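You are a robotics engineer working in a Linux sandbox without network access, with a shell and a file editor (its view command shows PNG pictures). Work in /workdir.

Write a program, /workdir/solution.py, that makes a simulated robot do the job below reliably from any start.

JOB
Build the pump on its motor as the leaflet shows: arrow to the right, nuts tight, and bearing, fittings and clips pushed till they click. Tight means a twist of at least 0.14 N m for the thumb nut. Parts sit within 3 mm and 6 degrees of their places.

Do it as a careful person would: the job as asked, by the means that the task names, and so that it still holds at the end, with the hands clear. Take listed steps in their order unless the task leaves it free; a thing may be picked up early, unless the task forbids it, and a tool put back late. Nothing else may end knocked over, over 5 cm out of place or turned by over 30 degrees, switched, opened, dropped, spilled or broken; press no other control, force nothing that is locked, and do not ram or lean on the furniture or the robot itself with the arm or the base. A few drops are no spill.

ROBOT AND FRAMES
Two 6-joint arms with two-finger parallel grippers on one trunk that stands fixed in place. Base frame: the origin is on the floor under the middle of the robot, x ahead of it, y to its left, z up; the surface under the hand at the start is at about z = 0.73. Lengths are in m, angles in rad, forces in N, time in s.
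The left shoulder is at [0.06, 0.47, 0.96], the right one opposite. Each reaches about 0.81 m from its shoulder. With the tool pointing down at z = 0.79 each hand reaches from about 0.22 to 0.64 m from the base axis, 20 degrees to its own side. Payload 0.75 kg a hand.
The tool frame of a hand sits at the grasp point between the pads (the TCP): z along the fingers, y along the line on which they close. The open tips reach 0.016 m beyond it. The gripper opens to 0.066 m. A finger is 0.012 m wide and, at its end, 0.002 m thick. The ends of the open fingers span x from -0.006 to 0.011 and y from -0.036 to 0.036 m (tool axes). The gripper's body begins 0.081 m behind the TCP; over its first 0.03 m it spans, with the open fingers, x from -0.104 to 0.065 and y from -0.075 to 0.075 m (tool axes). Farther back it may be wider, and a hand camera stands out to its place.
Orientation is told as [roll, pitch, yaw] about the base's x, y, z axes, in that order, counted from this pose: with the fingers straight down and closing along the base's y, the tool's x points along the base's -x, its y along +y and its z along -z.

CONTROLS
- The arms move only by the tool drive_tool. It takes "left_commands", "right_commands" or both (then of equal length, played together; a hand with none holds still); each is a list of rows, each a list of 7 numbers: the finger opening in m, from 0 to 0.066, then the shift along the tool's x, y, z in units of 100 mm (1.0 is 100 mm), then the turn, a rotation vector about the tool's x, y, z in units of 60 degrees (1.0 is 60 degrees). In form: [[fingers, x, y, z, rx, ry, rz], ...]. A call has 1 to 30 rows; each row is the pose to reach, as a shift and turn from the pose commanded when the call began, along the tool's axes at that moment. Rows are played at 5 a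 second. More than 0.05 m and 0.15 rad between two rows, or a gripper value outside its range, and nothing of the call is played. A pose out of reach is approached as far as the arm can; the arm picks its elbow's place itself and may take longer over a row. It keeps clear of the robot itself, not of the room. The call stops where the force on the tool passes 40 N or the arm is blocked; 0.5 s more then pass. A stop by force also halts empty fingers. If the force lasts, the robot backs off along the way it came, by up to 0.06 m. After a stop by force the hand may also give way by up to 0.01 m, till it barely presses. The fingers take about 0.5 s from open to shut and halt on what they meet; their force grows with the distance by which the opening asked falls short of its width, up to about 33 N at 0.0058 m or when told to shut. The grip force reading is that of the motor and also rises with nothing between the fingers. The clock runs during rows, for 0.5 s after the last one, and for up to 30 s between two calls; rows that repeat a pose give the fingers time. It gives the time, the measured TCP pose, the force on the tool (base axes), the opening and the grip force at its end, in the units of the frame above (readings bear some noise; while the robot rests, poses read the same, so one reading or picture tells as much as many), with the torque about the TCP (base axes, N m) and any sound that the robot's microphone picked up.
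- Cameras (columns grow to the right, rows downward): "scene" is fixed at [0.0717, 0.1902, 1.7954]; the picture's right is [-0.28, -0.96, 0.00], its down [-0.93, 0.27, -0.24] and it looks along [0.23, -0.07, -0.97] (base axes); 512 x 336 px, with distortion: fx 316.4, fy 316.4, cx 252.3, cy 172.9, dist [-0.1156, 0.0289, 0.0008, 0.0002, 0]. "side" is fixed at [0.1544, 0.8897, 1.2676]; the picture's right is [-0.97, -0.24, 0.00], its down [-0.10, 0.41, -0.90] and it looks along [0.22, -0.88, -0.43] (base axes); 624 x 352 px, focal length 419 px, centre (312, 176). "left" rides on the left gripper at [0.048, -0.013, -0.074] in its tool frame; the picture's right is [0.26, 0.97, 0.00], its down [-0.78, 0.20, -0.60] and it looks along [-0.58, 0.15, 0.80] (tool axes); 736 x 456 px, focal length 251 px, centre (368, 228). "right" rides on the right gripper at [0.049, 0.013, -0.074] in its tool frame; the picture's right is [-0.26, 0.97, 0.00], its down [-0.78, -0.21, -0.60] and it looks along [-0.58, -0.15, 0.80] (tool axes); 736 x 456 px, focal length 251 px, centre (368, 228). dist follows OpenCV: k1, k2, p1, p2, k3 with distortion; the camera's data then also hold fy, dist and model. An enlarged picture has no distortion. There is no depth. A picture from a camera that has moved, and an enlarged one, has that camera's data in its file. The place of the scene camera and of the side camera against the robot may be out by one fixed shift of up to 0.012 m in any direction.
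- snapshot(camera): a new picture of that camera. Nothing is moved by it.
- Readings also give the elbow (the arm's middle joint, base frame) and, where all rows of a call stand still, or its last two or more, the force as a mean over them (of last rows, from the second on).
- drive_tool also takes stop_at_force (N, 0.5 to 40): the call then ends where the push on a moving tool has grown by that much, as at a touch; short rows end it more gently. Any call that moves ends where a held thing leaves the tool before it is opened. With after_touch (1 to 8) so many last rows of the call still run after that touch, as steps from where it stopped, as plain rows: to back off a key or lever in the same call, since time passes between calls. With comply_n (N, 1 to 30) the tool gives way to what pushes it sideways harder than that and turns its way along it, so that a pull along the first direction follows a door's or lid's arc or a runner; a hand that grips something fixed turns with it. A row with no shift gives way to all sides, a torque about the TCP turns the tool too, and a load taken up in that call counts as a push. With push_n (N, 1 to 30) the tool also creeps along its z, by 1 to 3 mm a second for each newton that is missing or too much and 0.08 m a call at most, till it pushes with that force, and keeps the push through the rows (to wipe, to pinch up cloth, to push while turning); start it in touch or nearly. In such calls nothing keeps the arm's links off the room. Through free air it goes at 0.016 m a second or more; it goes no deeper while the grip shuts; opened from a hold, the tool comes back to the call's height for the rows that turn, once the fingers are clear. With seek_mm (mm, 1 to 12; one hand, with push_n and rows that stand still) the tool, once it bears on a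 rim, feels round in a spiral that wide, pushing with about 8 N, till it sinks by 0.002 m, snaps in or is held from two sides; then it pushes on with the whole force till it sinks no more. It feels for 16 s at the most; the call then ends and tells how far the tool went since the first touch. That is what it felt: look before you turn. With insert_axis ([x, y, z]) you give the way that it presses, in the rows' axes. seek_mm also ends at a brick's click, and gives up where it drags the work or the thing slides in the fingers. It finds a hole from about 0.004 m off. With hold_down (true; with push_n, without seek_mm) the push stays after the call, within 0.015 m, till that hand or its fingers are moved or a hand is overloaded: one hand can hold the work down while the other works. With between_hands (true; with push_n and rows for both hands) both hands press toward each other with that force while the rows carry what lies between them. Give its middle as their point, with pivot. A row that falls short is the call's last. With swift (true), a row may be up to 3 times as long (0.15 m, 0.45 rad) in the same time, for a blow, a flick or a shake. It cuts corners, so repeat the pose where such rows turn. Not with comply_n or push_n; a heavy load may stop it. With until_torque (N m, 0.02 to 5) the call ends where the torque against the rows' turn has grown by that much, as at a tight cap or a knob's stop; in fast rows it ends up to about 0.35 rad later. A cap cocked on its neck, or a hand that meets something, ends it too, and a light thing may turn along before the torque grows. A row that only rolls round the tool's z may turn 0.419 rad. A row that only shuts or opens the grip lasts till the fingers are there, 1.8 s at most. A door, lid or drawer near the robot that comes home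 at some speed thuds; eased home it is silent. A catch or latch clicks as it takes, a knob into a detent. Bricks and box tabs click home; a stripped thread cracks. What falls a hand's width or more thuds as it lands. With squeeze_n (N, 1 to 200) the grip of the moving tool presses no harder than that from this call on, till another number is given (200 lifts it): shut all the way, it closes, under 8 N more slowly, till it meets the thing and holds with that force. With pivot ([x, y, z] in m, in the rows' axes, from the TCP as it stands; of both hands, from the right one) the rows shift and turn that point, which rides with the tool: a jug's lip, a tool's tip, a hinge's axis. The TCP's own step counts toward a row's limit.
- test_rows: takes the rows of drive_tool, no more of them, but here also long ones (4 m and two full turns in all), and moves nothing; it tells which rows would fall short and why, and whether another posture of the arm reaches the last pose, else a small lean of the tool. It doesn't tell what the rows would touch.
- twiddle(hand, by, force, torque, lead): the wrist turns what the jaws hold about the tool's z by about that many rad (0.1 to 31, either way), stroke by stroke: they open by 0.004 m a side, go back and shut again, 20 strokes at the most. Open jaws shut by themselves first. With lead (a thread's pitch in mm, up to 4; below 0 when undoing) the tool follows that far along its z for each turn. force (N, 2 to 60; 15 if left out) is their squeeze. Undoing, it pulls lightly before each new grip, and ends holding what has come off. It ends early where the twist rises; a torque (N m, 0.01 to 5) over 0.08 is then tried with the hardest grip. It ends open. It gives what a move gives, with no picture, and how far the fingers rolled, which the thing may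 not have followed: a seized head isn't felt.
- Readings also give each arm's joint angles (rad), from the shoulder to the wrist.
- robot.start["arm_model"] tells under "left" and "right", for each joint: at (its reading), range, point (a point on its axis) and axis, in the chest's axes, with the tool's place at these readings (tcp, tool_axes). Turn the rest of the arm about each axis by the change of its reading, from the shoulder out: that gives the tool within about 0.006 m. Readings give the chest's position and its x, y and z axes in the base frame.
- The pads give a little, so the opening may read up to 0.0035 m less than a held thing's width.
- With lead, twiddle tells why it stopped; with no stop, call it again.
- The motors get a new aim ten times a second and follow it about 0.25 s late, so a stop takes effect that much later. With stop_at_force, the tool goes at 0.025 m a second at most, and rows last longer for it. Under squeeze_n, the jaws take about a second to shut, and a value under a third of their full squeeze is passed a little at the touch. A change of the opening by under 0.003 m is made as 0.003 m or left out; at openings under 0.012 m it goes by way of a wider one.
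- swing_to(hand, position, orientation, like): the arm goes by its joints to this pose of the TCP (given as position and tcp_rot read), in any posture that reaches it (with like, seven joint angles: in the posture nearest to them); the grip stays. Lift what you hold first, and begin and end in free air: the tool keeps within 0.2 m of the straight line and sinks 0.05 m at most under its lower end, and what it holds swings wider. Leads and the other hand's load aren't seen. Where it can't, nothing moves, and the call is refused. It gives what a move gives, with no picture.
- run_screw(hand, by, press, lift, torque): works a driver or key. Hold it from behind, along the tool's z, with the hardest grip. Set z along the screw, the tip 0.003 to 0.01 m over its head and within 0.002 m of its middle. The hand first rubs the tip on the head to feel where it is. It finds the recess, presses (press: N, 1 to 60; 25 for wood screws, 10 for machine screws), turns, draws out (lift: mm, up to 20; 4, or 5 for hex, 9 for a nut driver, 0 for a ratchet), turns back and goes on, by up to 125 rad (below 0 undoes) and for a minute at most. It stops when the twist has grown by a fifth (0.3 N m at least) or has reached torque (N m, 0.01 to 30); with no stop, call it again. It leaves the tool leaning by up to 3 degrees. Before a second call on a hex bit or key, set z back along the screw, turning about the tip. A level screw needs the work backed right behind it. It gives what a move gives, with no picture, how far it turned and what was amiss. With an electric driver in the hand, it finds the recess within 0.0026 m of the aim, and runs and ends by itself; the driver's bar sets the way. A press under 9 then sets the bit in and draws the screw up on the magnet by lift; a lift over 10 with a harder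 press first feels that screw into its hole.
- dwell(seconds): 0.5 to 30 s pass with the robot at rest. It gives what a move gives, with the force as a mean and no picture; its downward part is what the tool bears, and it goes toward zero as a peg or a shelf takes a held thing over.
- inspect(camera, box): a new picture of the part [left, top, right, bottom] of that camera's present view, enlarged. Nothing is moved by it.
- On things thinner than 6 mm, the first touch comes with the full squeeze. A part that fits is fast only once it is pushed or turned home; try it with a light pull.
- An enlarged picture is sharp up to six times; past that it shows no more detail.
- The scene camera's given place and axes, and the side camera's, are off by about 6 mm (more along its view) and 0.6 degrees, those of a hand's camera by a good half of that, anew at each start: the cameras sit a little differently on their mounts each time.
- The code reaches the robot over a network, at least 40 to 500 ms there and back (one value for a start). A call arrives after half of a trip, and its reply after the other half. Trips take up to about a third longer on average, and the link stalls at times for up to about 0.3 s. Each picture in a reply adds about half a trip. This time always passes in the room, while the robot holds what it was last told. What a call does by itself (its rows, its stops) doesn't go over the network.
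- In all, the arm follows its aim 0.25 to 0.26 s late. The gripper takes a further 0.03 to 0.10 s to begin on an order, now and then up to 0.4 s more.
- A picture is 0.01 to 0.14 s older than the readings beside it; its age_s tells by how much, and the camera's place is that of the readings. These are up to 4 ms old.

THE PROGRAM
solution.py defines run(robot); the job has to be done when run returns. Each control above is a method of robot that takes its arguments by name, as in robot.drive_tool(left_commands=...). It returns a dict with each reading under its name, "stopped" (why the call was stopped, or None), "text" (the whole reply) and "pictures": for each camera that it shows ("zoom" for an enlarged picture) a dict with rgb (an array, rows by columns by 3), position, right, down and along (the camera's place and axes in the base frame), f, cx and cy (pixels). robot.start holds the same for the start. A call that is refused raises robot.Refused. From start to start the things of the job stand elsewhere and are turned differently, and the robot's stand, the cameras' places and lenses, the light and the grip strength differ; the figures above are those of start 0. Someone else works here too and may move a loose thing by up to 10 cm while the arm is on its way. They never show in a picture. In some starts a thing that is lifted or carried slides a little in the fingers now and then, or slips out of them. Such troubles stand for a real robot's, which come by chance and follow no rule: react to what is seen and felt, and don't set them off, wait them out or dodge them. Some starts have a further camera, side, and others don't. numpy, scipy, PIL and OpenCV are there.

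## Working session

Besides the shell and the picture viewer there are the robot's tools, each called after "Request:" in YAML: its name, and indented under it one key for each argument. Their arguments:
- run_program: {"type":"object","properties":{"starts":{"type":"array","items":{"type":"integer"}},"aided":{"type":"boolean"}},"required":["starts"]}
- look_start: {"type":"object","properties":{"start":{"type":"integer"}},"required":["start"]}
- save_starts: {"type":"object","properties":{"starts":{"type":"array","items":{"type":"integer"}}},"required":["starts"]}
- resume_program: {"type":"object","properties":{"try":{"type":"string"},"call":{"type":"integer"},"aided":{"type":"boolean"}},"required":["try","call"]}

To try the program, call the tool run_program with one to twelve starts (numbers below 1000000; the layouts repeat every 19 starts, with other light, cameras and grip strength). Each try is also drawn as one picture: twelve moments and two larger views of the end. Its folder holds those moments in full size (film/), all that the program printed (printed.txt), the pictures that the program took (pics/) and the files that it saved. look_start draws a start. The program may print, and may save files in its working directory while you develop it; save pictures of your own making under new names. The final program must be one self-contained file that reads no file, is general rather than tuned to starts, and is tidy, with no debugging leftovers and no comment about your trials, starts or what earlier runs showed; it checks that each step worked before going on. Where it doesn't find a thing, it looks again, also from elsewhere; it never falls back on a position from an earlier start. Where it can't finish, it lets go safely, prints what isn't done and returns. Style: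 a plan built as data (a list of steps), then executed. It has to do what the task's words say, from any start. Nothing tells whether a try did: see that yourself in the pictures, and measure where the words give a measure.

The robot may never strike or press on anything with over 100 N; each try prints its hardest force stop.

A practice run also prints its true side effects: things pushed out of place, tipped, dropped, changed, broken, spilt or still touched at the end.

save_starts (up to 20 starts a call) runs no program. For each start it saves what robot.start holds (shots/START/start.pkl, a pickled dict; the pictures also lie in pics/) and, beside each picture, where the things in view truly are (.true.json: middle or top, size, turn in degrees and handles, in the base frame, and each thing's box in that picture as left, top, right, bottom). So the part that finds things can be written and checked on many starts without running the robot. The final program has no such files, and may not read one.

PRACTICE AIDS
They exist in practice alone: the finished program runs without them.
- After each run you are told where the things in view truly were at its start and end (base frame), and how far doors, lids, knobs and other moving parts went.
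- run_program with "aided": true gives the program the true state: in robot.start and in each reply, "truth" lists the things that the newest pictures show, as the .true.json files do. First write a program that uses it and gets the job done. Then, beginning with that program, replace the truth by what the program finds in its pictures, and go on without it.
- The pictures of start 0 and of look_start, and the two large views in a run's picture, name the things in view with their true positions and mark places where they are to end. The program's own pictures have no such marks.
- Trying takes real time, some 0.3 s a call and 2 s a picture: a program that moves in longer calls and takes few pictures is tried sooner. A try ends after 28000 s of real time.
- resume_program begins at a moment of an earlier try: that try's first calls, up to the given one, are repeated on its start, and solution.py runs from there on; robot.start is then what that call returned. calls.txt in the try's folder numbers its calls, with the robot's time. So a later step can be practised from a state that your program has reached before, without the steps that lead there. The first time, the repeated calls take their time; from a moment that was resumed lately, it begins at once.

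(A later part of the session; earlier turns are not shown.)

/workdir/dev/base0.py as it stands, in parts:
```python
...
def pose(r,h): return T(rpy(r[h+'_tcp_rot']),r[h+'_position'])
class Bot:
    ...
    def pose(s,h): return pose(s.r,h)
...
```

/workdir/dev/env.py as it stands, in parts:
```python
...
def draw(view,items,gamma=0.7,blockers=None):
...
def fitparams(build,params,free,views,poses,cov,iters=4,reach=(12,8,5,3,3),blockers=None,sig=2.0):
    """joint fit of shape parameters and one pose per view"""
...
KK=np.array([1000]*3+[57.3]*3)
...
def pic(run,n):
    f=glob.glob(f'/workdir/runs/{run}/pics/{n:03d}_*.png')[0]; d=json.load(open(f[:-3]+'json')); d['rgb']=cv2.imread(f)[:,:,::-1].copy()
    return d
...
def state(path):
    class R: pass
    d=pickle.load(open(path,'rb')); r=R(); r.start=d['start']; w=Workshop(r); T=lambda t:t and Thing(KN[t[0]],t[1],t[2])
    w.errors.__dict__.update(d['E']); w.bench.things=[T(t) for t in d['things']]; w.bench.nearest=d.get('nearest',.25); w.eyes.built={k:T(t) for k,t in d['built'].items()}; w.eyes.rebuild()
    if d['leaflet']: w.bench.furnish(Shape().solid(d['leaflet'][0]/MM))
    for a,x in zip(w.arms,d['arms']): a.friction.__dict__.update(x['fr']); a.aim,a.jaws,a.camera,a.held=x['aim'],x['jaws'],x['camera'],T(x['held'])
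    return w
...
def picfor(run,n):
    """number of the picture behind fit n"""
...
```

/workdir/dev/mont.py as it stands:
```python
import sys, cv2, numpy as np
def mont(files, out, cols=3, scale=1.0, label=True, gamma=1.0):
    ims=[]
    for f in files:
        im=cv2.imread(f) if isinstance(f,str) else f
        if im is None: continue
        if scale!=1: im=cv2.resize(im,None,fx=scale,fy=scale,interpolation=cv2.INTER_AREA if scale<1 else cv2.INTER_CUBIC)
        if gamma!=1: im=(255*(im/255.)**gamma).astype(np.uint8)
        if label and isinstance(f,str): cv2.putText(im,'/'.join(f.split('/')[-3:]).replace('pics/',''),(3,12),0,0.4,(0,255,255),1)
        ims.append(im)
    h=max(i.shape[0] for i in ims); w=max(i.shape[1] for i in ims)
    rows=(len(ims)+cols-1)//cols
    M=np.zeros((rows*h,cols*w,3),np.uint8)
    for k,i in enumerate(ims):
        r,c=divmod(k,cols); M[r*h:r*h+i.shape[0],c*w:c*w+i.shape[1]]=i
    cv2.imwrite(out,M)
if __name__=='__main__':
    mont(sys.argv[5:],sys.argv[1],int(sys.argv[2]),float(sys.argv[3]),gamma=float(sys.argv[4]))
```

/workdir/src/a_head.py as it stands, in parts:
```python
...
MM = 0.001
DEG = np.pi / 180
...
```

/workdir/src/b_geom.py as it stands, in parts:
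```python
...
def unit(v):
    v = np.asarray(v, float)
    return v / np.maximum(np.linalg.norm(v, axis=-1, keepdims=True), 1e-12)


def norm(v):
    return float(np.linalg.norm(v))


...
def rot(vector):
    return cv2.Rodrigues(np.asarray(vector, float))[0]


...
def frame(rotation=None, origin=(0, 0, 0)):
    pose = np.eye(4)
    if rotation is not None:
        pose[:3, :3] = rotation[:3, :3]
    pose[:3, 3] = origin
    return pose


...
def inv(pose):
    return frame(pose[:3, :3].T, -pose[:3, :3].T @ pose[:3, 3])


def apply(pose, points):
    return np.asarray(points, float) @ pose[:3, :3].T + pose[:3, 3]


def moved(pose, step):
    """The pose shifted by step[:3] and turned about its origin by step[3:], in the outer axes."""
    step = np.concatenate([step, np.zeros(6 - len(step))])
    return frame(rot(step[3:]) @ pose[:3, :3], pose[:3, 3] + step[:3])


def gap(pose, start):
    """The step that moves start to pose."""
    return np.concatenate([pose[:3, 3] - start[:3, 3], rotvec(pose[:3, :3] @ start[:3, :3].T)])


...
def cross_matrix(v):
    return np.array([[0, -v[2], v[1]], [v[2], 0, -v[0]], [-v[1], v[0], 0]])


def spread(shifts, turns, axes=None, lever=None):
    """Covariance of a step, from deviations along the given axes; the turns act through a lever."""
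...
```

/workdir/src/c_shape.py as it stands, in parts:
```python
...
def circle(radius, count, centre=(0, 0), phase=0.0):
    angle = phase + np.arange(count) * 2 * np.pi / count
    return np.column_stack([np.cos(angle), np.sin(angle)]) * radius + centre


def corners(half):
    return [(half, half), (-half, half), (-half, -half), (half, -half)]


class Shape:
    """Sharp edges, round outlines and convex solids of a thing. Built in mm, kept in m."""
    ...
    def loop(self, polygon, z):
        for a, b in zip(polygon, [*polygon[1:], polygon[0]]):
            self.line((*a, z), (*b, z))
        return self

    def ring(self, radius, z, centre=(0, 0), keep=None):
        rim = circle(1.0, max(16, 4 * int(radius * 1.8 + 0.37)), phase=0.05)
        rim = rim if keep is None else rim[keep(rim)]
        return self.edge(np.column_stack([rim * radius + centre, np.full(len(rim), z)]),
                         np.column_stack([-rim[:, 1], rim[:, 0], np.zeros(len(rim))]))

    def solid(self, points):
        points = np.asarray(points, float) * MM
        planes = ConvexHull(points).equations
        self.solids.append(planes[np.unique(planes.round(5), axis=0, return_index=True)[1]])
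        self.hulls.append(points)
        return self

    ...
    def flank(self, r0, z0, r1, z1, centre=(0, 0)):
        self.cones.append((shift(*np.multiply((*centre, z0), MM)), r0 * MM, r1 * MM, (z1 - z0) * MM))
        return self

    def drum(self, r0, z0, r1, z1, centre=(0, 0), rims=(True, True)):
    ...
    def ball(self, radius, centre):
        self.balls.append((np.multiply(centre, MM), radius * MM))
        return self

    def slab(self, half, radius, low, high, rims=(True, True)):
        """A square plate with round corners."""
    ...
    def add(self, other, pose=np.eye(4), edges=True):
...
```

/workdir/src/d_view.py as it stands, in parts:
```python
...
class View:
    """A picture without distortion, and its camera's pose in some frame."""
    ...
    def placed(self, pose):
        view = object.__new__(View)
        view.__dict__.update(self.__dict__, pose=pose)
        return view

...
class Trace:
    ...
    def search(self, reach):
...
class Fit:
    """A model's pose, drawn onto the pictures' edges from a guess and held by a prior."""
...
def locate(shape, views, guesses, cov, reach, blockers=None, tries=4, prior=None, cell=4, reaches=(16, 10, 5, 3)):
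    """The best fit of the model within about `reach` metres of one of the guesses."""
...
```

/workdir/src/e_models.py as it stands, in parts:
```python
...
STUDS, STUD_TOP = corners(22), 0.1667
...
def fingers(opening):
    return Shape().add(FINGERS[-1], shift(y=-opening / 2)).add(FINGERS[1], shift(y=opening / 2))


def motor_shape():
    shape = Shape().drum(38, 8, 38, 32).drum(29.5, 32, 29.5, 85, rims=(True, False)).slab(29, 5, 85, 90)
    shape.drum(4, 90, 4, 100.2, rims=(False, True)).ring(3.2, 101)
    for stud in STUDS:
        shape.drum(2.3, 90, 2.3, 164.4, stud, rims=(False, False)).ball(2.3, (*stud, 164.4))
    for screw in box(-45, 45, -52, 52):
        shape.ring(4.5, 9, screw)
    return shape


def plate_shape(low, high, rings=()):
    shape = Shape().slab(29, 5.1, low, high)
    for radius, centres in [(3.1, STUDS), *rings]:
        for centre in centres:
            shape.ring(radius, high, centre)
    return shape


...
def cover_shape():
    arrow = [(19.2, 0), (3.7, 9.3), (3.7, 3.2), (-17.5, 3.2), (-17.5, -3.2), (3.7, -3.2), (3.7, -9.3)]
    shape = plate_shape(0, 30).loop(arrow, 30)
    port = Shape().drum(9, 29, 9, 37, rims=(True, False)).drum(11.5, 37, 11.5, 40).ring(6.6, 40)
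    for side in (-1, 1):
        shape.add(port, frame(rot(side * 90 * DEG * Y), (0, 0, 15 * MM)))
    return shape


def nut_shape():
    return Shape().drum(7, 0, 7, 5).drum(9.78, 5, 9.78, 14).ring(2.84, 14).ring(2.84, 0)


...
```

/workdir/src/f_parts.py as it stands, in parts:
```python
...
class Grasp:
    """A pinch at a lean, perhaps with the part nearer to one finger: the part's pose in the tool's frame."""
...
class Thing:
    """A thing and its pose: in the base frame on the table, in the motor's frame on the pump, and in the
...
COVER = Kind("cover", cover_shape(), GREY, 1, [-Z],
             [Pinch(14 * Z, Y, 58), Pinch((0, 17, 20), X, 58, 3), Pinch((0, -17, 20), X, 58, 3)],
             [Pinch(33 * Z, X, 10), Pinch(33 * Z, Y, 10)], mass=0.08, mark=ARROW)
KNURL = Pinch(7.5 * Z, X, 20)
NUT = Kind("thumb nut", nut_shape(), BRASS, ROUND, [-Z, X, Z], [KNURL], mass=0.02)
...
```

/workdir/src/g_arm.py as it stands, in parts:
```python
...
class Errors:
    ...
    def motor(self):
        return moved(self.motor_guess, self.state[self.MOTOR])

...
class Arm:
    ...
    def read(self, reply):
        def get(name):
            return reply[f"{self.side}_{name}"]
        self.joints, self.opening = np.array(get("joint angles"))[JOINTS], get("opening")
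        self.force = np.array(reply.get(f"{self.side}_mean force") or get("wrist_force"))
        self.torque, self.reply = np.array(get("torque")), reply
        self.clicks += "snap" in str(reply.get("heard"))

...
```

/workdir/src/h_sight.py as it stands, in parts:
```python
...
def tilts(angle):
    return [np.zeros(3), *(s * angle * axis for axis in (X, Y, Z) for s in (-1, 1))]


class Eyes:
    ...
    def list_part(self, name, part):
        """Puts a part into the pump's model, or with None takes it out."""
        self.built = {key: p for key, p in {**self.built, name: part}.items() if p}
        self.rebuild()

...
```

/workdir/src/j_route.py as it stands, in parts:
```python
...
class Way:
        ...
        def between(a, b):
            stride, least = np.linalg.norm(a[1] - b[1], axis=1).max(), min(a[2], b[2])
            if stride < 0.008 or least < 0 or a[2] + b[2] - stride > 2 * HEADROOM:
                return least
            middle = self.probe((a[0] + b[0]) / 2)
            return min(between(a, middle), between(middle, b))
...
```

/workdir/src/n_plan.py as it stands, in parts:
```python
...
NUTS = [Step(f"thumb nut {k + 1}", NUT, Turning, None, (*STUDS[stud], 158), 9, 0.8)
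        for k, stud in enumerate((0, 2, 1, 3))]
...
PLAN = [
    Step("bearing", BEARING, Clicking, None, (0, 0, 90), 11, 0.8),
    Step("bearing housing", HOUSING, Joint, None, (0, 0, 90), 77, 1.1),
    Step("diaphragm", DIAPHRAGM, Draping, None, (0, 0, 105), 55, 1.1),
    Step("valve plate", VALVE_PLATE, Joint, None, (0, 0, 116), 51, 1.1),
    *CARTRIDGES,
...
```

View /workdir/dev/m.png

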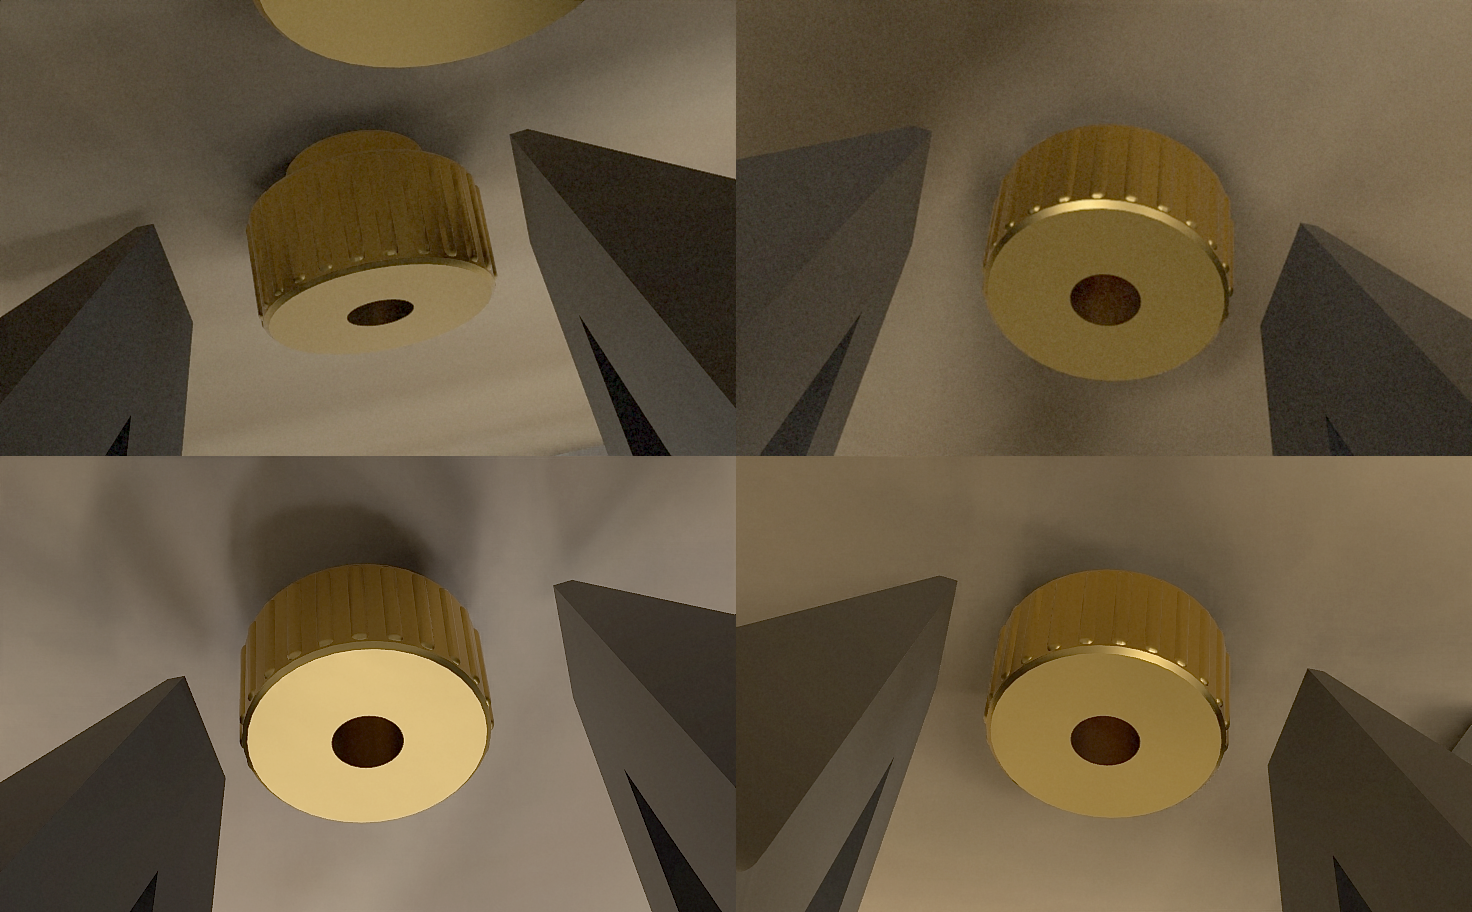

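```bash
cd /workdir; cat > dev/t59.py <<'E'
exec(open('/workdir/dev/env.py').read())
def build(R=10,top=9.5,hole=2.84,low=5,col=6,rib=10.1,cz=13.5):
    s=Shape().drum(col,0,col,low,rims=(True,False)).ring(R,low).flank(rib,low+.5,rib,13).ring(top,14).ring(hole,14).ring(R,cz)
    return s.solid([(*p,z) for r,z in((R,low),(R,cz),(top,14)) for p in circle(r,48)])
V=[];P=[]
for r,n,lean,side in (('050_start23',381,38,1),('050_start23',382,38,1),('050_start23',383,38,1),('050_start31',448,15,0),('050_start26',362,15,1),('050_start28',342,15,0)):
    k=picfor(r,n); d=pic(r,k); v=View(d)
    st=pickle.load(open(f'/workdir/runs/{r}/state_cover.pkl','rb'))
    best=None
    for side in (0,1):
        cam=st['arms'][side]['camera']; v=View(d).placed(cam)
        f=locate(build(),[v],[Grasp(KNURL,l*DEG).pose for l in (7,15,22,30,38)],spread(.004,5*DEG),.006,fingers(.03),tries=8)
        if best is None or f.merit>best[0].merit: best=f,v
    f,v=best; print(r,k,f.support,f.pose[:3,3]*1000,f.pose[2,2]); V.append(v); P.append(f.pose)
p,P=fitparams(build,dict(R=10,top=9.5,hole=2.84,low=5,col=6,rib=10.1,cz=13.5),['top','hole','low','col','rib','cz'],V,P,spread(.004,5*DEG),reach=(8,5,3,3,3))
print([x[:3,3]*1000 for x in P])
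ims=[draw(v,[(build(**p),x)]) for v,x in zip(V,P)][2:]
cv2.imwrite('dev/m.png',np.vstack([np.hstack(ims[:2]),np.hstack(ims[2:])]))
E
python3 dev/t59.py
```

```text
050_start23 617 0.5895834902948166 [ 4.037  1.103 23.665] -0.7936201546815388
050_start23 619 0.5818994119385247 [ 7.935 -0.203 26.024] -0.7895359592572452
050_start23 621 0.5691022458132572 [ 4.543  1.62  23.716] -0.793563786948343
050_start31 699 0.6229694372749826 [ 3.136  0.829 23.936] -0.9629307226650254
050_start26 667 0.7580767911899295 [ 4.431 -1.38  23.73 ] -0.9655684236335397
050_start28 645 0.773539558686997 [-0.298  3.407 22.822] -0.9652352538352333
top=9.60(0.01), hole=2.85(0.01), low=4.17(0.02), col=6.08(0.03), rib=10.28(0.01), cz=13.58(0.01)
[array([ 3.719,  1.042, 24.195]), array([ 7.515, -0.313, 26.819]), array([ 4.315,  1.564, 24.103]), array([ 2.053,  1.151, 25.588]), array([ 3.857, -1.548, 24.526]), array([-3.308,  2.645, 27.803])]
```

View /workdir/dev/m.png

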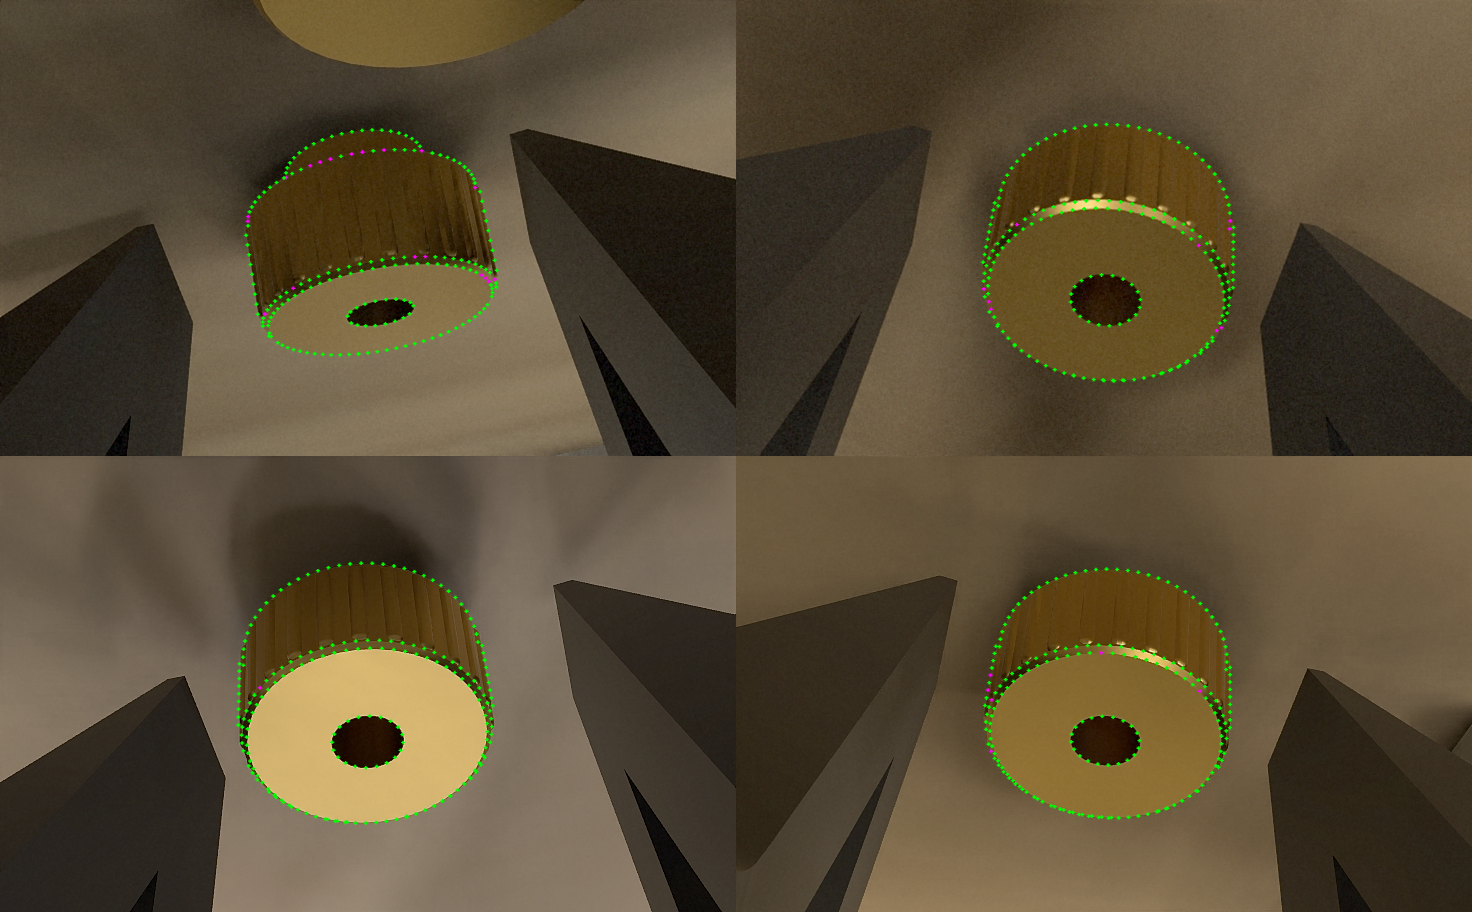

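```bash
cd /workdir; python3 - <<'E'
from dev.ed import *
between('e_models.py','def nut_shape():','def fitting_shape','''def nut_shape():
    shape = Shape().drum(6, 0, 6, 4.2).ring(10, 4.2).ring(10, 13.6).ring(9.6, 14).flank(10.25, 5, 10.25, 13)
    shape.solid([(*p, z) for r, z in ((10, 4.2), (10, 13.6), (9.6, 14)) for p in circle(r, 24)])
    return shape.ring(2.85, 14).ring(2.85, 0)


''')
E
cat > dev/t60.py <<'E'
exec(open('/workdir/dev/env.py').read())
import re
for r in ('050_start31','050_start26','050_start28'):
    lines=open(f'/workdir/runs/{r}/out.txt').read().split('\n')
    w=state(f'/workdir/runs/{r}/state_cover.pkl'); M=w.errors.motor()
    for i,l in enumerate(lines):
        if 'CHECK thumb nut' in l:
            n=int(re.search(r'sight (\d+)',lines[i-1]).group(1)); name=re.search(r'thumb nut \d',l).group(0); step=[s for s in PLAN if s.name==name][0]
            k=picfor(r,n); v=View(pic(r,k)); seat=step.seats[0]
            bl=Shape()
            for s in NUTS: bl.add(NUT.shape,M@s.seats[0],edges=False)
            f=locate(w.eyes.pump,[v],[moved(M,(0,0,0,*t)) for t in tilts(4*DEG)],spread(.03,5*DEG),.03,tries=6)
            bl=Shape()
            for s in NUTS: bl.add(NUT.shape,f.pose@s.seats[0],edges=False)
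            f=Fit(w.eyes.pump,[v],f.pose,f.pose,spread(.01,3*DEG),bl)
            v=v.placed(inv(f.pose)@v.pose)
            g=locate(NUT.shape,[v],[seat],spread((.003,.003,.004),1*DEG),.003,Shape().add(w.eyes.pump))
            ray=unit(seat[:3,3]-v.pose[:3,3]); d=(g.pose[:3,3]-seat[:3,3])*1000
            print(r,name,k,round(f.support,2),round(g.support,2),d.round(2),'along',round(d@ray,2),'dist',round(norm(seat[:3,3]-v.pose[:3,3])*1000),'old',l.split(name)[1][:30])
E
python3 dev/t60.py
```

```text
050_start31 thumb nut 1 793 0.59 0.69 [-0.17  0.93 -1.7 ] along 1.83 dist 132 old  [ 0.49  0.06  0.65 -0.49 -0.1
050_start31 thumb nut 2 897 0.63 0.66 [-0.29  0.81 -1.1 ] along 1.3 dist 133 old  [ 0.46 -0.12  1.14  0.23 -0.0
050_start31 thumb nut 3 1003 0.78 0.69 [-0.1   0.69 -0.26] along 0.4 dist 135 old  [ 0.72 -0.11  1.49  0.31  0.1
050_start31 thumb nut 4 1121 0.4 0.59 [-0.49  2.64 -1.31] along 1.74 dist 135 old  [ 0.37  0.41 -0.07 -0.57 -0.9
050_start31 thumb nut 1 1143 0.59 0.67 [-0.13  0.93 -1.59] along 1.71 dist 136 old  [ 0.21  0.21  0.06 -1.13  0.3
050_start31 thumb nut 2 1164 0.63 0.63 [-0.44  0.84 -1.32] along 1.54 dist 133 old  [ 0.4  -0.11  1.02 -0.17  0.6
050_start31 thumb nut 3 1185 0.76 0.68 [-0.12  0.71 -0.22] along 0.38 dist 135 old  [ 0.63 -0.07  1.49  0.31  0.6
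050_start31 thumb nut 4 1206 0.57 0.65 [-0.11  1.01 -2.07] along 2.2 dist 134 old  [ 0.27  0.33 -0.12 -0.44 -0.6
050_start26 thumb nut 1 656 0.68 0.76 [-0.58 -0.42 -2.01] along 2.12 dist 128 old  [ 0.63 -0.24 -0.52  0.4  -3.8
050_start26 thumb nut 2 761 0.8 0.8 [-0.54 -0.5  -0.58] along 0.79 dist 130 old  [ 0.47 -0.28  0.93 -0.23  0.5
050_start26 thumb nut 3 867 0.58 0.74 [-0.37 -0.46 -0.47] along 0.62 dist 130 old  [0.36 0.07 0.99 0.44 0.31 0. 
050_start26 thumb nut 4 973 0.68 0.8 [-0.4  -0.26 -1.94] along 1.97 dist 129 old  [ 0.49 -0.44  0.03  0.07 -0.9
050_start26 thumb nut 1 997 0.69 0.77 [-0.53 -0.35 -1.98] along 2.07 dist 131 old  [ 0.4  -0.28  0.08  0.08 -1.0
050_start26 thumb nut 2 1022 0.75 0.79 [-0.49 -0.55 -0.71] along 0.9 dist 129 old  [ 0.41 -0.25  1.25  0.02  0.3
050_start26 thumb nut 3 1052 0.63 0.75 [-0.64 -0.54 -0.78] along 1.02 dist 129 old  [0.14 0.16 0.88 0.7  0.64 0. 
050_start26 thumb nut 4 1076 0.67 0.78 [-0.49 -0.46 -1.87] along 1.95 dist 129 old  [ 0.66 -0.33  0.12  0.48 -0.9
050_start28 thumb nut 1 631 0.45 0.75 [-2.83 -1.01 -9.46] along 9.15 dist 130 old  [ 0.24 -0.36 -0.22 -2.17 -3.2
050_start28 thumb nut 2 735 0.45 0.72 [-0.78  0.57 -3.23] along 3.32 dist 135 old  [ 0.21 -0.58  0.99 -0.59  0.2
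050_start28 thumb nut 3 837 0.35 0.63 [ 0.12  0.63 -1.86] along 1.81 dist 133 old  [ 0.22 -0.33  1.14  0.31  0.4
050_start28 thumb nut 4 969 0.69 0.76 [-0.96  0.47 -2.41] along 2.61 dist 135 old  [-0.   -0.31 -0.89 -3.11 -2.6
050_start28 thumb nut 1 990 0.34 0.33 [-1.54  5.14 -3.85] along 4.95 dist 121 old  [ 0.29 -0.12 -0.52 -0.87 -3.4
050_start28 thumb nut 2 1022 0.45 0.75 [-1.32  1.29 -4.88] along 5.19 dist 137 old  [-0.18 -0.21 -0.84 -2.53 -0.0
050_start28 thumb nut 3 1044 0.6 0.76 [-0.16 -0.    0.45] along -0.37 dist 140 old  [ 0.26 -0.36  1.1   0.21  0.0
050_start28 thumb nut 4 1068 0.38 0.67 [-2.52  1.66 -8.22] along 8.65 dist 130 old  [ 0.05 -0.32 -0.91 -2.52 -3.1
```

```bash
cd /workdir; cat > dev/t61.py <<'E'
exec(open('/workdir/dev/env.py').read())
import re
r=sys.argv[1]; ns=list(map(int,sys.argv[2:]))
w=state(f'/workdir/runs/{r}/state_cover.pkl'); M=w.errors.motor(); C=w.eyes.built['cover'].pose
print('cover',gap(C,PLAN[11].seats[0])*KK)
def build(top=164.4,sr=2.3,cx=0,cy=0,cyaw=0,az=30,tip=19.2,neck=3.7,wing=9.3,shaft=3.2,tail=-17.5,hole=3.1,half=29,cr=5.1,ch=30,stud=22):
    arrow=[(tip,0),(neck,wing),(neck,shaft),(tail,shaft),(tail,-shaft),(neck,-shaft),(neck,-wing)]
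    c=Shape().slab(half,cr,0,ch).loop(arrow,az)
    for s in STUDS: c.ring(hole,ch,s)
    port = Shape().drum(9, 29, 9, 37, rims=(True, False)).drum(11.5, 37, 11.5, 40).ring(6.6, 40)
    for side in (-1, 1): c.add(port, frame(rot(side * 90 * DEG * Y), (0, 0, 15 * MM)))
    s=Shape().add(c,frame(rot((cyaw-90)*DEG*Z),(cx*MM,cy*MM,.128)))
    for p in corners(stud): s.drum(sr,158,sr,top,p,rims=(False,False)).ball(sr,(*p,top))
    return s
V=[];P=[]
for n in ns:
    k=picfor(r,n); v=View(pic(r,k))
    f=locate(w.eyes.pump,[v],[moved(M,(0,0,0,*t)) for t in tilts(4*DEG)],spread(.03,5*DEG),.03,tries=6); print(n,k,round(f.support,2),apply(inv(f.pose),v.pose[:3,3])*1000); V.append(v); P.append(f.pose)
p=dict(top=164.4,sr=2.3,cx=0,cy=0,cyaw=0,az=30.2,tip=19.2,neck=3.7,wing=9.3,shaft=3.2,tail=-17.5,hole=3.1,half=29,cr=5.1,ch=30,stud=22)
p,P=fitparams(build,p,[k for k in p if k not in('half',)],V,P,spread(.004,3*DEG),reach=(12,8,5,3,3))
ims=[draw(v,[(build(**p),x)]) for v,x in zip(V,P)][:4]
cv2.imwrite('dev/m.png',np.vstack([np.hstack(ims[:2]),np.hstack(ims[2:])]))
E
grep -n 'CHECK cover' -B6 runs/050_start23/out.txt | cut -c1-140;  python3 dev/t61.py 050_start23 386 388 392 400 404 375
```

```text
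734-[551 782s]    J [ 0.6 -0.5  9.4 -0.  -0.  -0. ] F [-3. -0. -3.] [([0.509, 0.001, 0.885], -90.0, 0)]
735-[553 788s] load 372 s=0.54 z=0.4 n=492 [12.82  0.12 26.8 ]
736-[553 788s] sight 373 s=0.54 z=2.2 n=352 [514.52   0.88 731.62]
737-[553 788s]    J [ 0.2 -0.7  0.1  0.1 -0.4  0.4] F [ 1. -2.  0.] [([0.509, 0.001, 0.875], -90.0, 0)]
738-[557 796s] sight 374 s=0.52 z=0.5 n=280 [514.69   1.   732.82]
739-[557 796s] sight 375 s=0.56 z=0.8 n=521 [513.98   0.99 860.45]
740:[557 796s]    CHECK cover [ 0.24 -0.61 -0.13 -0.77 -0.29  0.71]
cover [-0.608 -0.238  0.     0.     0.     0.712]
386 626 0.75 [-23.137 -64.817 229.964]
388 629 0.74 [-24.575 -64.332 221.015]
392 633 0.68 [-22.607 -63.873 212.799]
400 641 0.73 [-22.986 -66.587 217.047]
404 645 0.62 [-23.032 -66.4   206.92 ]
375 606 0.52 [-15.683  92.654 213.457]
top=164.28(0.04), sr=2.54(0.01), cx=-0.22(0.01), cy=0.47(0.03), cyaw=0.43(0.03), az=30.84(0.03), tip=19.21(0.03), neck=3.81(0.03), wing=9.26(0.02), shaft=3.15(0.01), tail=-17.23(0.04), hole=3.16(0.01), cr=5.15(0.03), ch=30.25(0.02), stud=22.04(0.01)
```

View /workdir/dev/m.png

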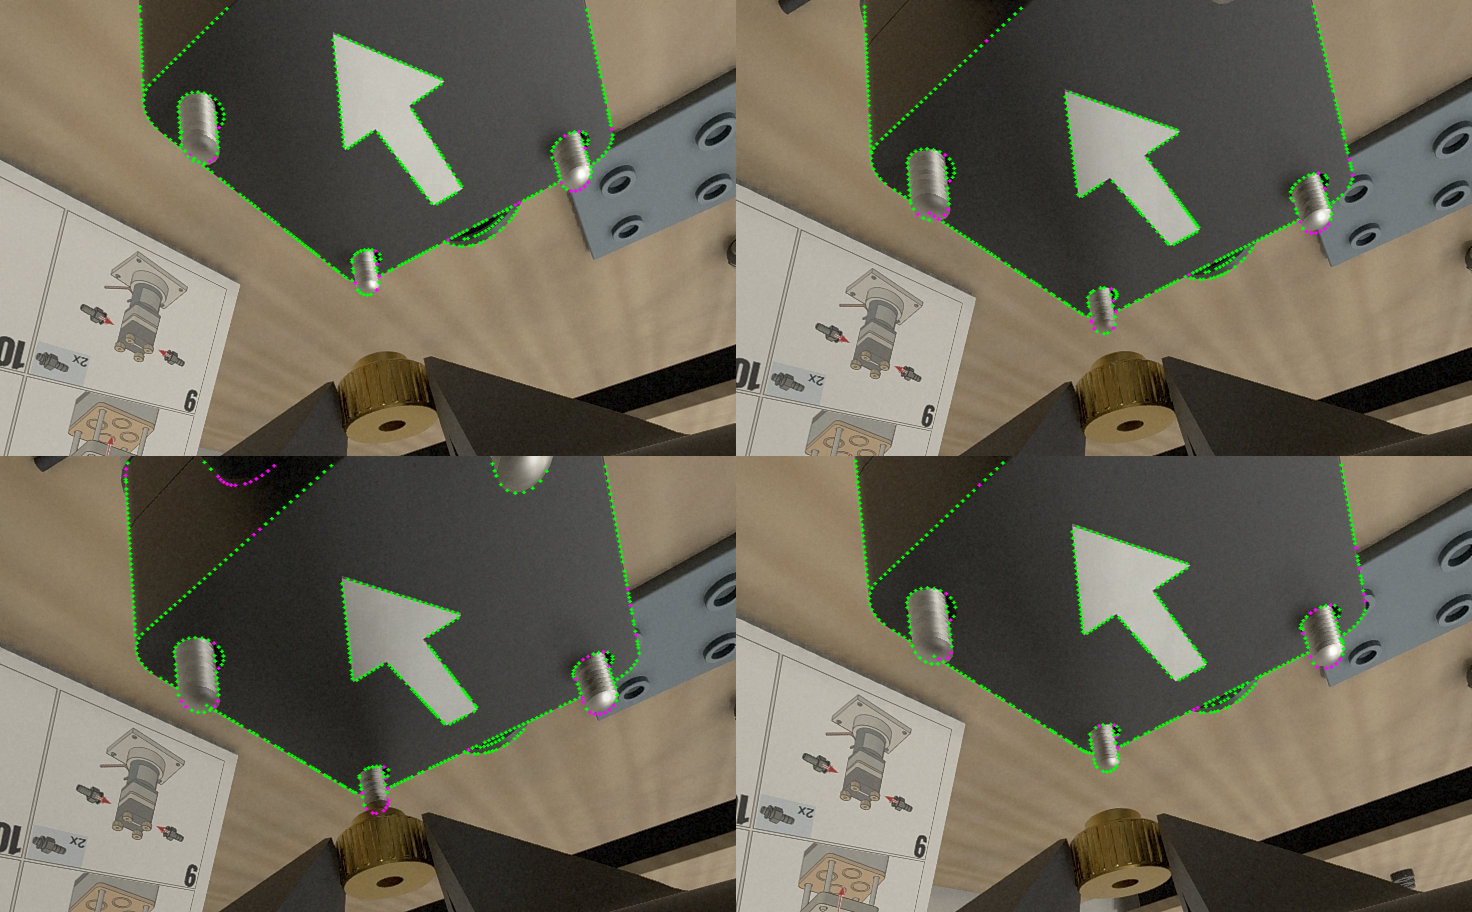

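```bash
cd /workdir; python3 - <<'E'
exec(open('/workdir/dev/env.py').read())
a=pic('050_start23',633)['rgb'][:,:,::-1]; b=pic('050_start23',645)['rgb'][:,:,::-1]
g=lambda im:cv2.resize((255*(im/255.)**.6).astype(np.uint8),None,fx=4,fy=4,interpolation=cv2.INTER_CUBIC)
cv2.imwrite('dev/m.png',np.hstack([g(a[160:280,150:250]),g(a[170:290,550:650]),g(a[0:120,470:570])]))
E
```

```text
(no output)
```

View /workdir/dev/m.png

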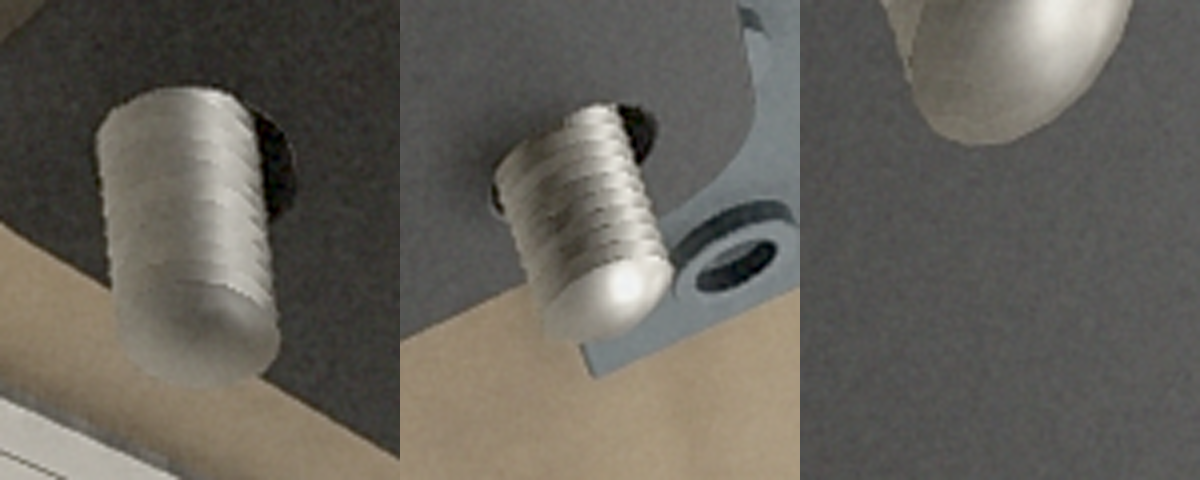

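```bash
cd /workdir; sed -i 's/def build(top=164.4,/def build(br=2.3,top=164.4,/; s/\.ball(sr,/.ball(br,/; s/^p=dict(top=164.4/p=dict(br=2.3,top=164.1/; s/s.drum(sr,158,sr,top,p/s.drum(sr,158,sr,164.2,p/; s/sr=2.3,cx=0,cy=0,cyaw=0,az=30.2/sr=2.45,cx=0,cy=0,cyaw=0,az=30.6/; s/not in(.half.,)/not in("half","ch","stud")/' dev/t61.py; python3 dev/t61.py 050_start23 386 388 392 400 404 375 | tail -1;  for r in 050_start31 050_start26 050_start28; do n=$(sed -n '/STEP thumb nut 1/,/twist/p' runs/$r/out.txt | grep -B1 ' J \[' | grep -o 'sight [0-9]*' | cut -d' ' -f2 | head -4); c=$(grep -B1 'CHECK cover' runs/$r/out.txt | grep -o 'sight [0-9]*' | cut -d' ' -f2|head -1); python3 dev/t61.py $r $n $c; done
```

```text
br=2.58(0.02), top=163.80(0.04), sr=2.53(0.01), cx=-0.19(0.01), cy=0.56(0.02), cyaw=0.42(0.03), az=30.59(0.02), tip=19.21(0.03), neck=3.81(0.02), wing=9.26(0.02), shaft=3.15(0.01), tail=-17.24(0.04), hole=3.15(0.01), cr=5.17(0.03)
cover [-0.689  0.079  0.     0.     0.     0.319]
451 705 0.62 [ 67.403 -30.544 267.905]
453 707 0.54 [ 68.022 -34.396 254.381]
455 709 0.6 [ 68.593 -32.654 259.124]
457 711 0.53 [ 68.777 -33.303 245.916]
440 685 0.75 [ 14.278   1.623 286.44 ]
br=2.66(0.02), top=163.61(0.07), sr=2.54(0.01), cx=-0.81(0.03), cy=-0.17(0.01), cyaw=0.35(0.03), az=30.38(0.02), tip=19.41(0.05), neck=4.06(0.02), wing=9.29(0.03), shaft=3.15(0.01), tail=-17.04(0.03), hole=3.33(0.01), cr=5.92(0.04)
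cover [-0.693 -0.594  0.     0.     0.     0.125]
338 563 0.69 [ 72.803 -17.759 264.405]
340 565 0.72 [ 81.946 -13.33  265.164]
342 567 0.63 [ 82.979 -12.557 248.085]
344 569 0.61 [ 83.101 -13.183 242.376]
328 545 0.82 [-13.642 -34.552 265.305]
br=2.63(0.02), top=163.92(0.07), sr=2.53(0.01), cx=-0.65(0.02), cy=-0.27(0.01), cyaw=0.06(0.03), az=31.25(0.02), tip=19.23(0.05), neck=4.00(0.02), wing=9.39(0.03), shaft=3.14(0.01), tail=-16.97(0.05), hole=2.34(0.03), cr=5.66(0.04)
cover [-0.318 -0.077  0.     0.     0.    -0.189]
319 544 0.41 [ 53.433 -20.238 259.672]
321 546 0.4 [ 74.987 -37.723 254.49 ]
323 548 0.33 [ 73.505 -40.466 238.999]
325 550 0.34 [ 68.914 -29.356 246.097]
311 528 0.64 [-15.874  70.692 251.846]
br=2.70(0.03), top=164.22(0.08), sr=2.53(0.02), cx=-0.12(0.02), cy=0.08(0.02), cyaw=-0.01(0.04), az=30.28(0.04), tip=19.27(0.11), neck=3.94(0.06), wing=9.37(0.06), shaft=3.16(0.02), tail=-17.03(0.06), hole=2.71(0.02), cr=5.37(0.05)
```

```bash
cd /workdir; python3 - <<'E'
from dev.ed import *
sub('e_models.py','shape.drum(2.3, 90, 2.3, 164.4, stud, rims=(False, False)).ball(2.3, (*stud, 164.4))','shape.drum(2.5, 90, 2.5, 164, stud, rims=(False, False)).ball(2.5, (*stud, 163.9))')
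sub('e_models.py','''[(19.2, 0), (3.7, 9.3), (3.7, 3.2), (-17.5, 3.2), (-17.5, -3.2), (3.7, -3.2), (3.7, -9.3)]
    shape = plate_shape(0, 30).loop(arrow, 30)''','''[(19.2, 0), (3.9, 9.3), (3.9, 3.15), (-17.1, 3.15), (-17.1, -3.15), (3.9, -3.15), (3.9, -9.3)]
    shape = plate_shape(0, 30).loop(arrow, 30.6)''')
E
cat > dev/t62.py <<'E'
exec(open('/workdir/dev/env.py').read())
import re
for r,ns,ref in (('050_start23',(375,386,388,392,400),(-.19,.56,.42)),('050_start31',(440,451,453,455),(-.81,-.17,.35)),('050_start26',(328,338,340,342),(-.65,-.27,.06)),('050_start28',(311,319,321,323),(-.12,.08,0))):
    w=state(f'/workdir/runs/{r}/state_cover.pkl'); M=w.errors.motor(); C=PLAN[11].seats[0]
    w.eyes.list_part('cover',Thing(COVER,C)); full=w.eyes.pump; w.eyes.list_part('cover',None); rest=w.eyes.pump
    print(r,ref)
    for n in ns:
        v=View(pic(r,picfor(r,n)))
        f=locate(full,[v],[moved(M,(0,0,0,*t)) for t in tilts(4*DEG)],spread(.03,5*DEG),.03,tries=6); m=f.pose; out=[]
        top=m@C; cam=spread(.0015,.3*DEG,lever=-.15*Z)
        f1=Fit(rest,[v],m,m,cam,Shape().add(COVER.shape,top)); L=np.eye(6); L[:3,3:]=-cross_matrix(top[:3,3]-m[:3,3]); top=f1.pose@C
        for h,t in ((.003,2*DEG),(.0001,.05*DEG)):
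            own=spread((.001,.001,h),(t,t,2*DEG),top); cov=L@f1.cov@L.T+own+spread(.0003,.1*DEG)*float(sys.argv[1])
            f2=Fit(COVER.shape,[v],top,top,cov,Shape().add(rest,f1.pose)); d=(cov-L@f1.cov@L.T)@np.linalg.inv(cov)@gap(f2.pose,top)
            out.append((np.kron(np.eye(2),m[:3,:3].T)@d*KK).round(2))
        print('  ',n,round(f1.support,2),f1.count,out[0],out[1][[0,1,5]])
E
python3 dev/t62.py 1
```

```text
050_start23 (-0.19, 0.56, 0.42)
   375 0.55 285 [-0.55 -0.35 -0.43 -0.42  0.69  0.45] [-0.38 -0.23  0.56]
   386 0.68 56 [-0.36  0.51 -0.14  0.06  0.09  0.06] [-0.35  0.46  0.01]
   388 0.62 62 [-0.42  0.53 -0.08  0.02  0.18  0.05] [-0.35  0.51  0.01]
   392 0.53 75 [-0.29  0.59 -0.16 -0.06  0.15  0.17] [-0.22  0.62  0.16]
   400 0.61 61 [-0.36  0.51 -0.11  0.05  0.11  0.09] [-0.33  0.47  0.04]
050_start31 (-0.81, -0.17, 0.35)
   440 0.75 181 [-0.74 -0.43 -1.45 -0.04 -0.15  0.25] [-0.75 -0.42  0.24]
   451 0.61 392 [-0.35 -0.51  0.34 -0.04 -0.17  0.43] [-0.47 -0.49  0.42]
   453 0.61 423 [-0.15 -0.55  0.23 -0.07 -0.3   0.64] [-0.3  -0.51  0.57]
   455 0.64 425 [-0.18 -0.64  0.2  -0.42 -0.3   0.58] [-0.34 -0.49  0.5 ]
050_start26 (-0.65, -0.27, 0.06)
   328 0.82 220 [-0.52 -0.45  0.23 -0.17  0.19  0.23] [-0.45 -0.4   0.21]
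   338 0.76 364 [-0.07 -0.38  0.01 -0.18 -0.47  0.27] [-0.29 -0.31  0.19]
   340 0.78 385 [-0.19 -0.3   0.16 -0.04 -0.23  0.11] [-0.33 -0.29  0.09]
   342 0.77 401 [-0.42 -0.26 -0.62 -0.01 -0.4   0.09] [-0.48 -0.24  0.07]
050_start28 (-0.12, 0.08, 0)
   311 0.72 275 [-0.2  -0.11 -0.82 -0.28  0.08 -0.1 ] [-0.2   0.13 -0.13]
   319 0.53 333 [ 0.38 -1.18 -0.02 -0.32  0.08  0.33] [ 0.39 -1.06  0.27]
   321 0.37 420 [-3.5   0.95 -1.33  0.35  2.02  0.07] [-1.27  0.42  0.13]
   323 0.34 436 [-0.67  0.47  0.98  0.99 -0.08 -0.88] [-1.16  0.09 -0.75]
```

```bash
cd /workdir; cat > dev/t63.py <<'E'
exec(open('/workdir/dev/env.py').read())
ST=Shape()
for stud in STUDS: ST.drum(2.5, 90, 2.5, 164, stud, rims=(False, False)).ball(2.5, (*stud, 163.9))
ims=[]
for r,ns,ref in (('050_start23',(375,386,388,392,400),(-.19,.56,.42)),('050_start31',(440,451,453,455),(-.81,-.17,.35)),('050_start26',(328,338,340,342),(-.65,-.27,.06)),('050_start28',(311,319,321,323),(-.12,.08,0))):
    w=state(f'/workdir/runs/{r}/state_cover.pkl'); M=w.errors.motor(); C=PLAN[11].seats[0]
    w.eyes.list_part('cover',Thing(COVER,C)); full=w.eyes.pump
    print(r,ref)
    for n in ns:
        v=View(pic(r,picfor(r,n)))
        f=locate(full,[v],[moved(M,(0,0,0,*t)) for t in tilts(4*DEG)],spread(.03,5*DEG),.04,tries=12); m=f.pose
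        f1=Fit(Shape().add(COVER.shape,C),[v],m,m,spread(.0015,.3*DEG,lever=-.15*Z),ST and Shape().add(ST,m)); m=f1.pose
        f2=Fit(ST,[v],m,m,spread((.0005,.0005,1e-5),(1e-5,1e-5,.7*DEG),m),Shape().add(full,m) and Shape().add(COVER.shape,m@C),reaches=(10,5,3))
        print('  ',n,round(f.support,2),round(f1.support,2),round(f2.support,2),f2.count,(gap(inv(f2.pose)@m,np.eye(4))*KK)[[0,1,5]].round(2))
        if n in(319,321,451,338): ims.append(draw(v,[(full,m)]))
cv2.imwrite('dev/m.png',np.vstack([np.hstack(ims[:2]),np.hstack(ims[2:])]))
E
python3 dev/t63.py
```

```text
050_start23 (-0.19, 0.56, 0.42)
   375 0.52 0.63 0.34 127 [-0.19  0.34  0.44]
   386 0.8 0.91 0.67 57 [-0.36  0.4  -0.05]
   388 0.8 0.9 0.63 60 [-0.35  0.47 -0.06]
   392 0.74 0.83 0.59 72 [-0.2   0.59  0.24]
   400 0.77 0.88 0.63 63 [-0.33  0.43  0.03]
050_start31 (-0.81, -0.17, 0.35)
   440 0.77 0.83 0.47 72 [-0.64 -0.44  0.21]
   451 0.62 0.69 0.45 87 [-0.63 -0.39  0.34]
   453 0.57 0.64 0.36 87 [-0.39 -0.41  0.34]
   455 0.61 0.66 0.46 82 [-0.55 -0.28 -0.02]
050_start26 (-0.65, -0.27, 0.06)
   328 0.82 0.85 0.63 71 [-0.43 -0.35  0.27]
   338 0.69 0.73 0.43 82 [-0.44 -0.25  0.1 ]
   340 0.72 0.76 0.44 86 [-0.49 -0.26  0.08]
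   342 0.65 0.64 0.33 99 [-0.15 -0.18  0.12]
050_start28 (-0.12, 0.08, 0)
   311 0.68 0.71 0.55 80 [-0.14  0.37 -0.18]
   319 0.42 0.38 0.16 70 [-0.59 -0.4   0.28]
   321 0.51 0.8 0.49 76 [-0.34  0.03  0.29]
   323 0.36 0.34 0.09 86 [ 0.15 -0.07 -0.21]
```

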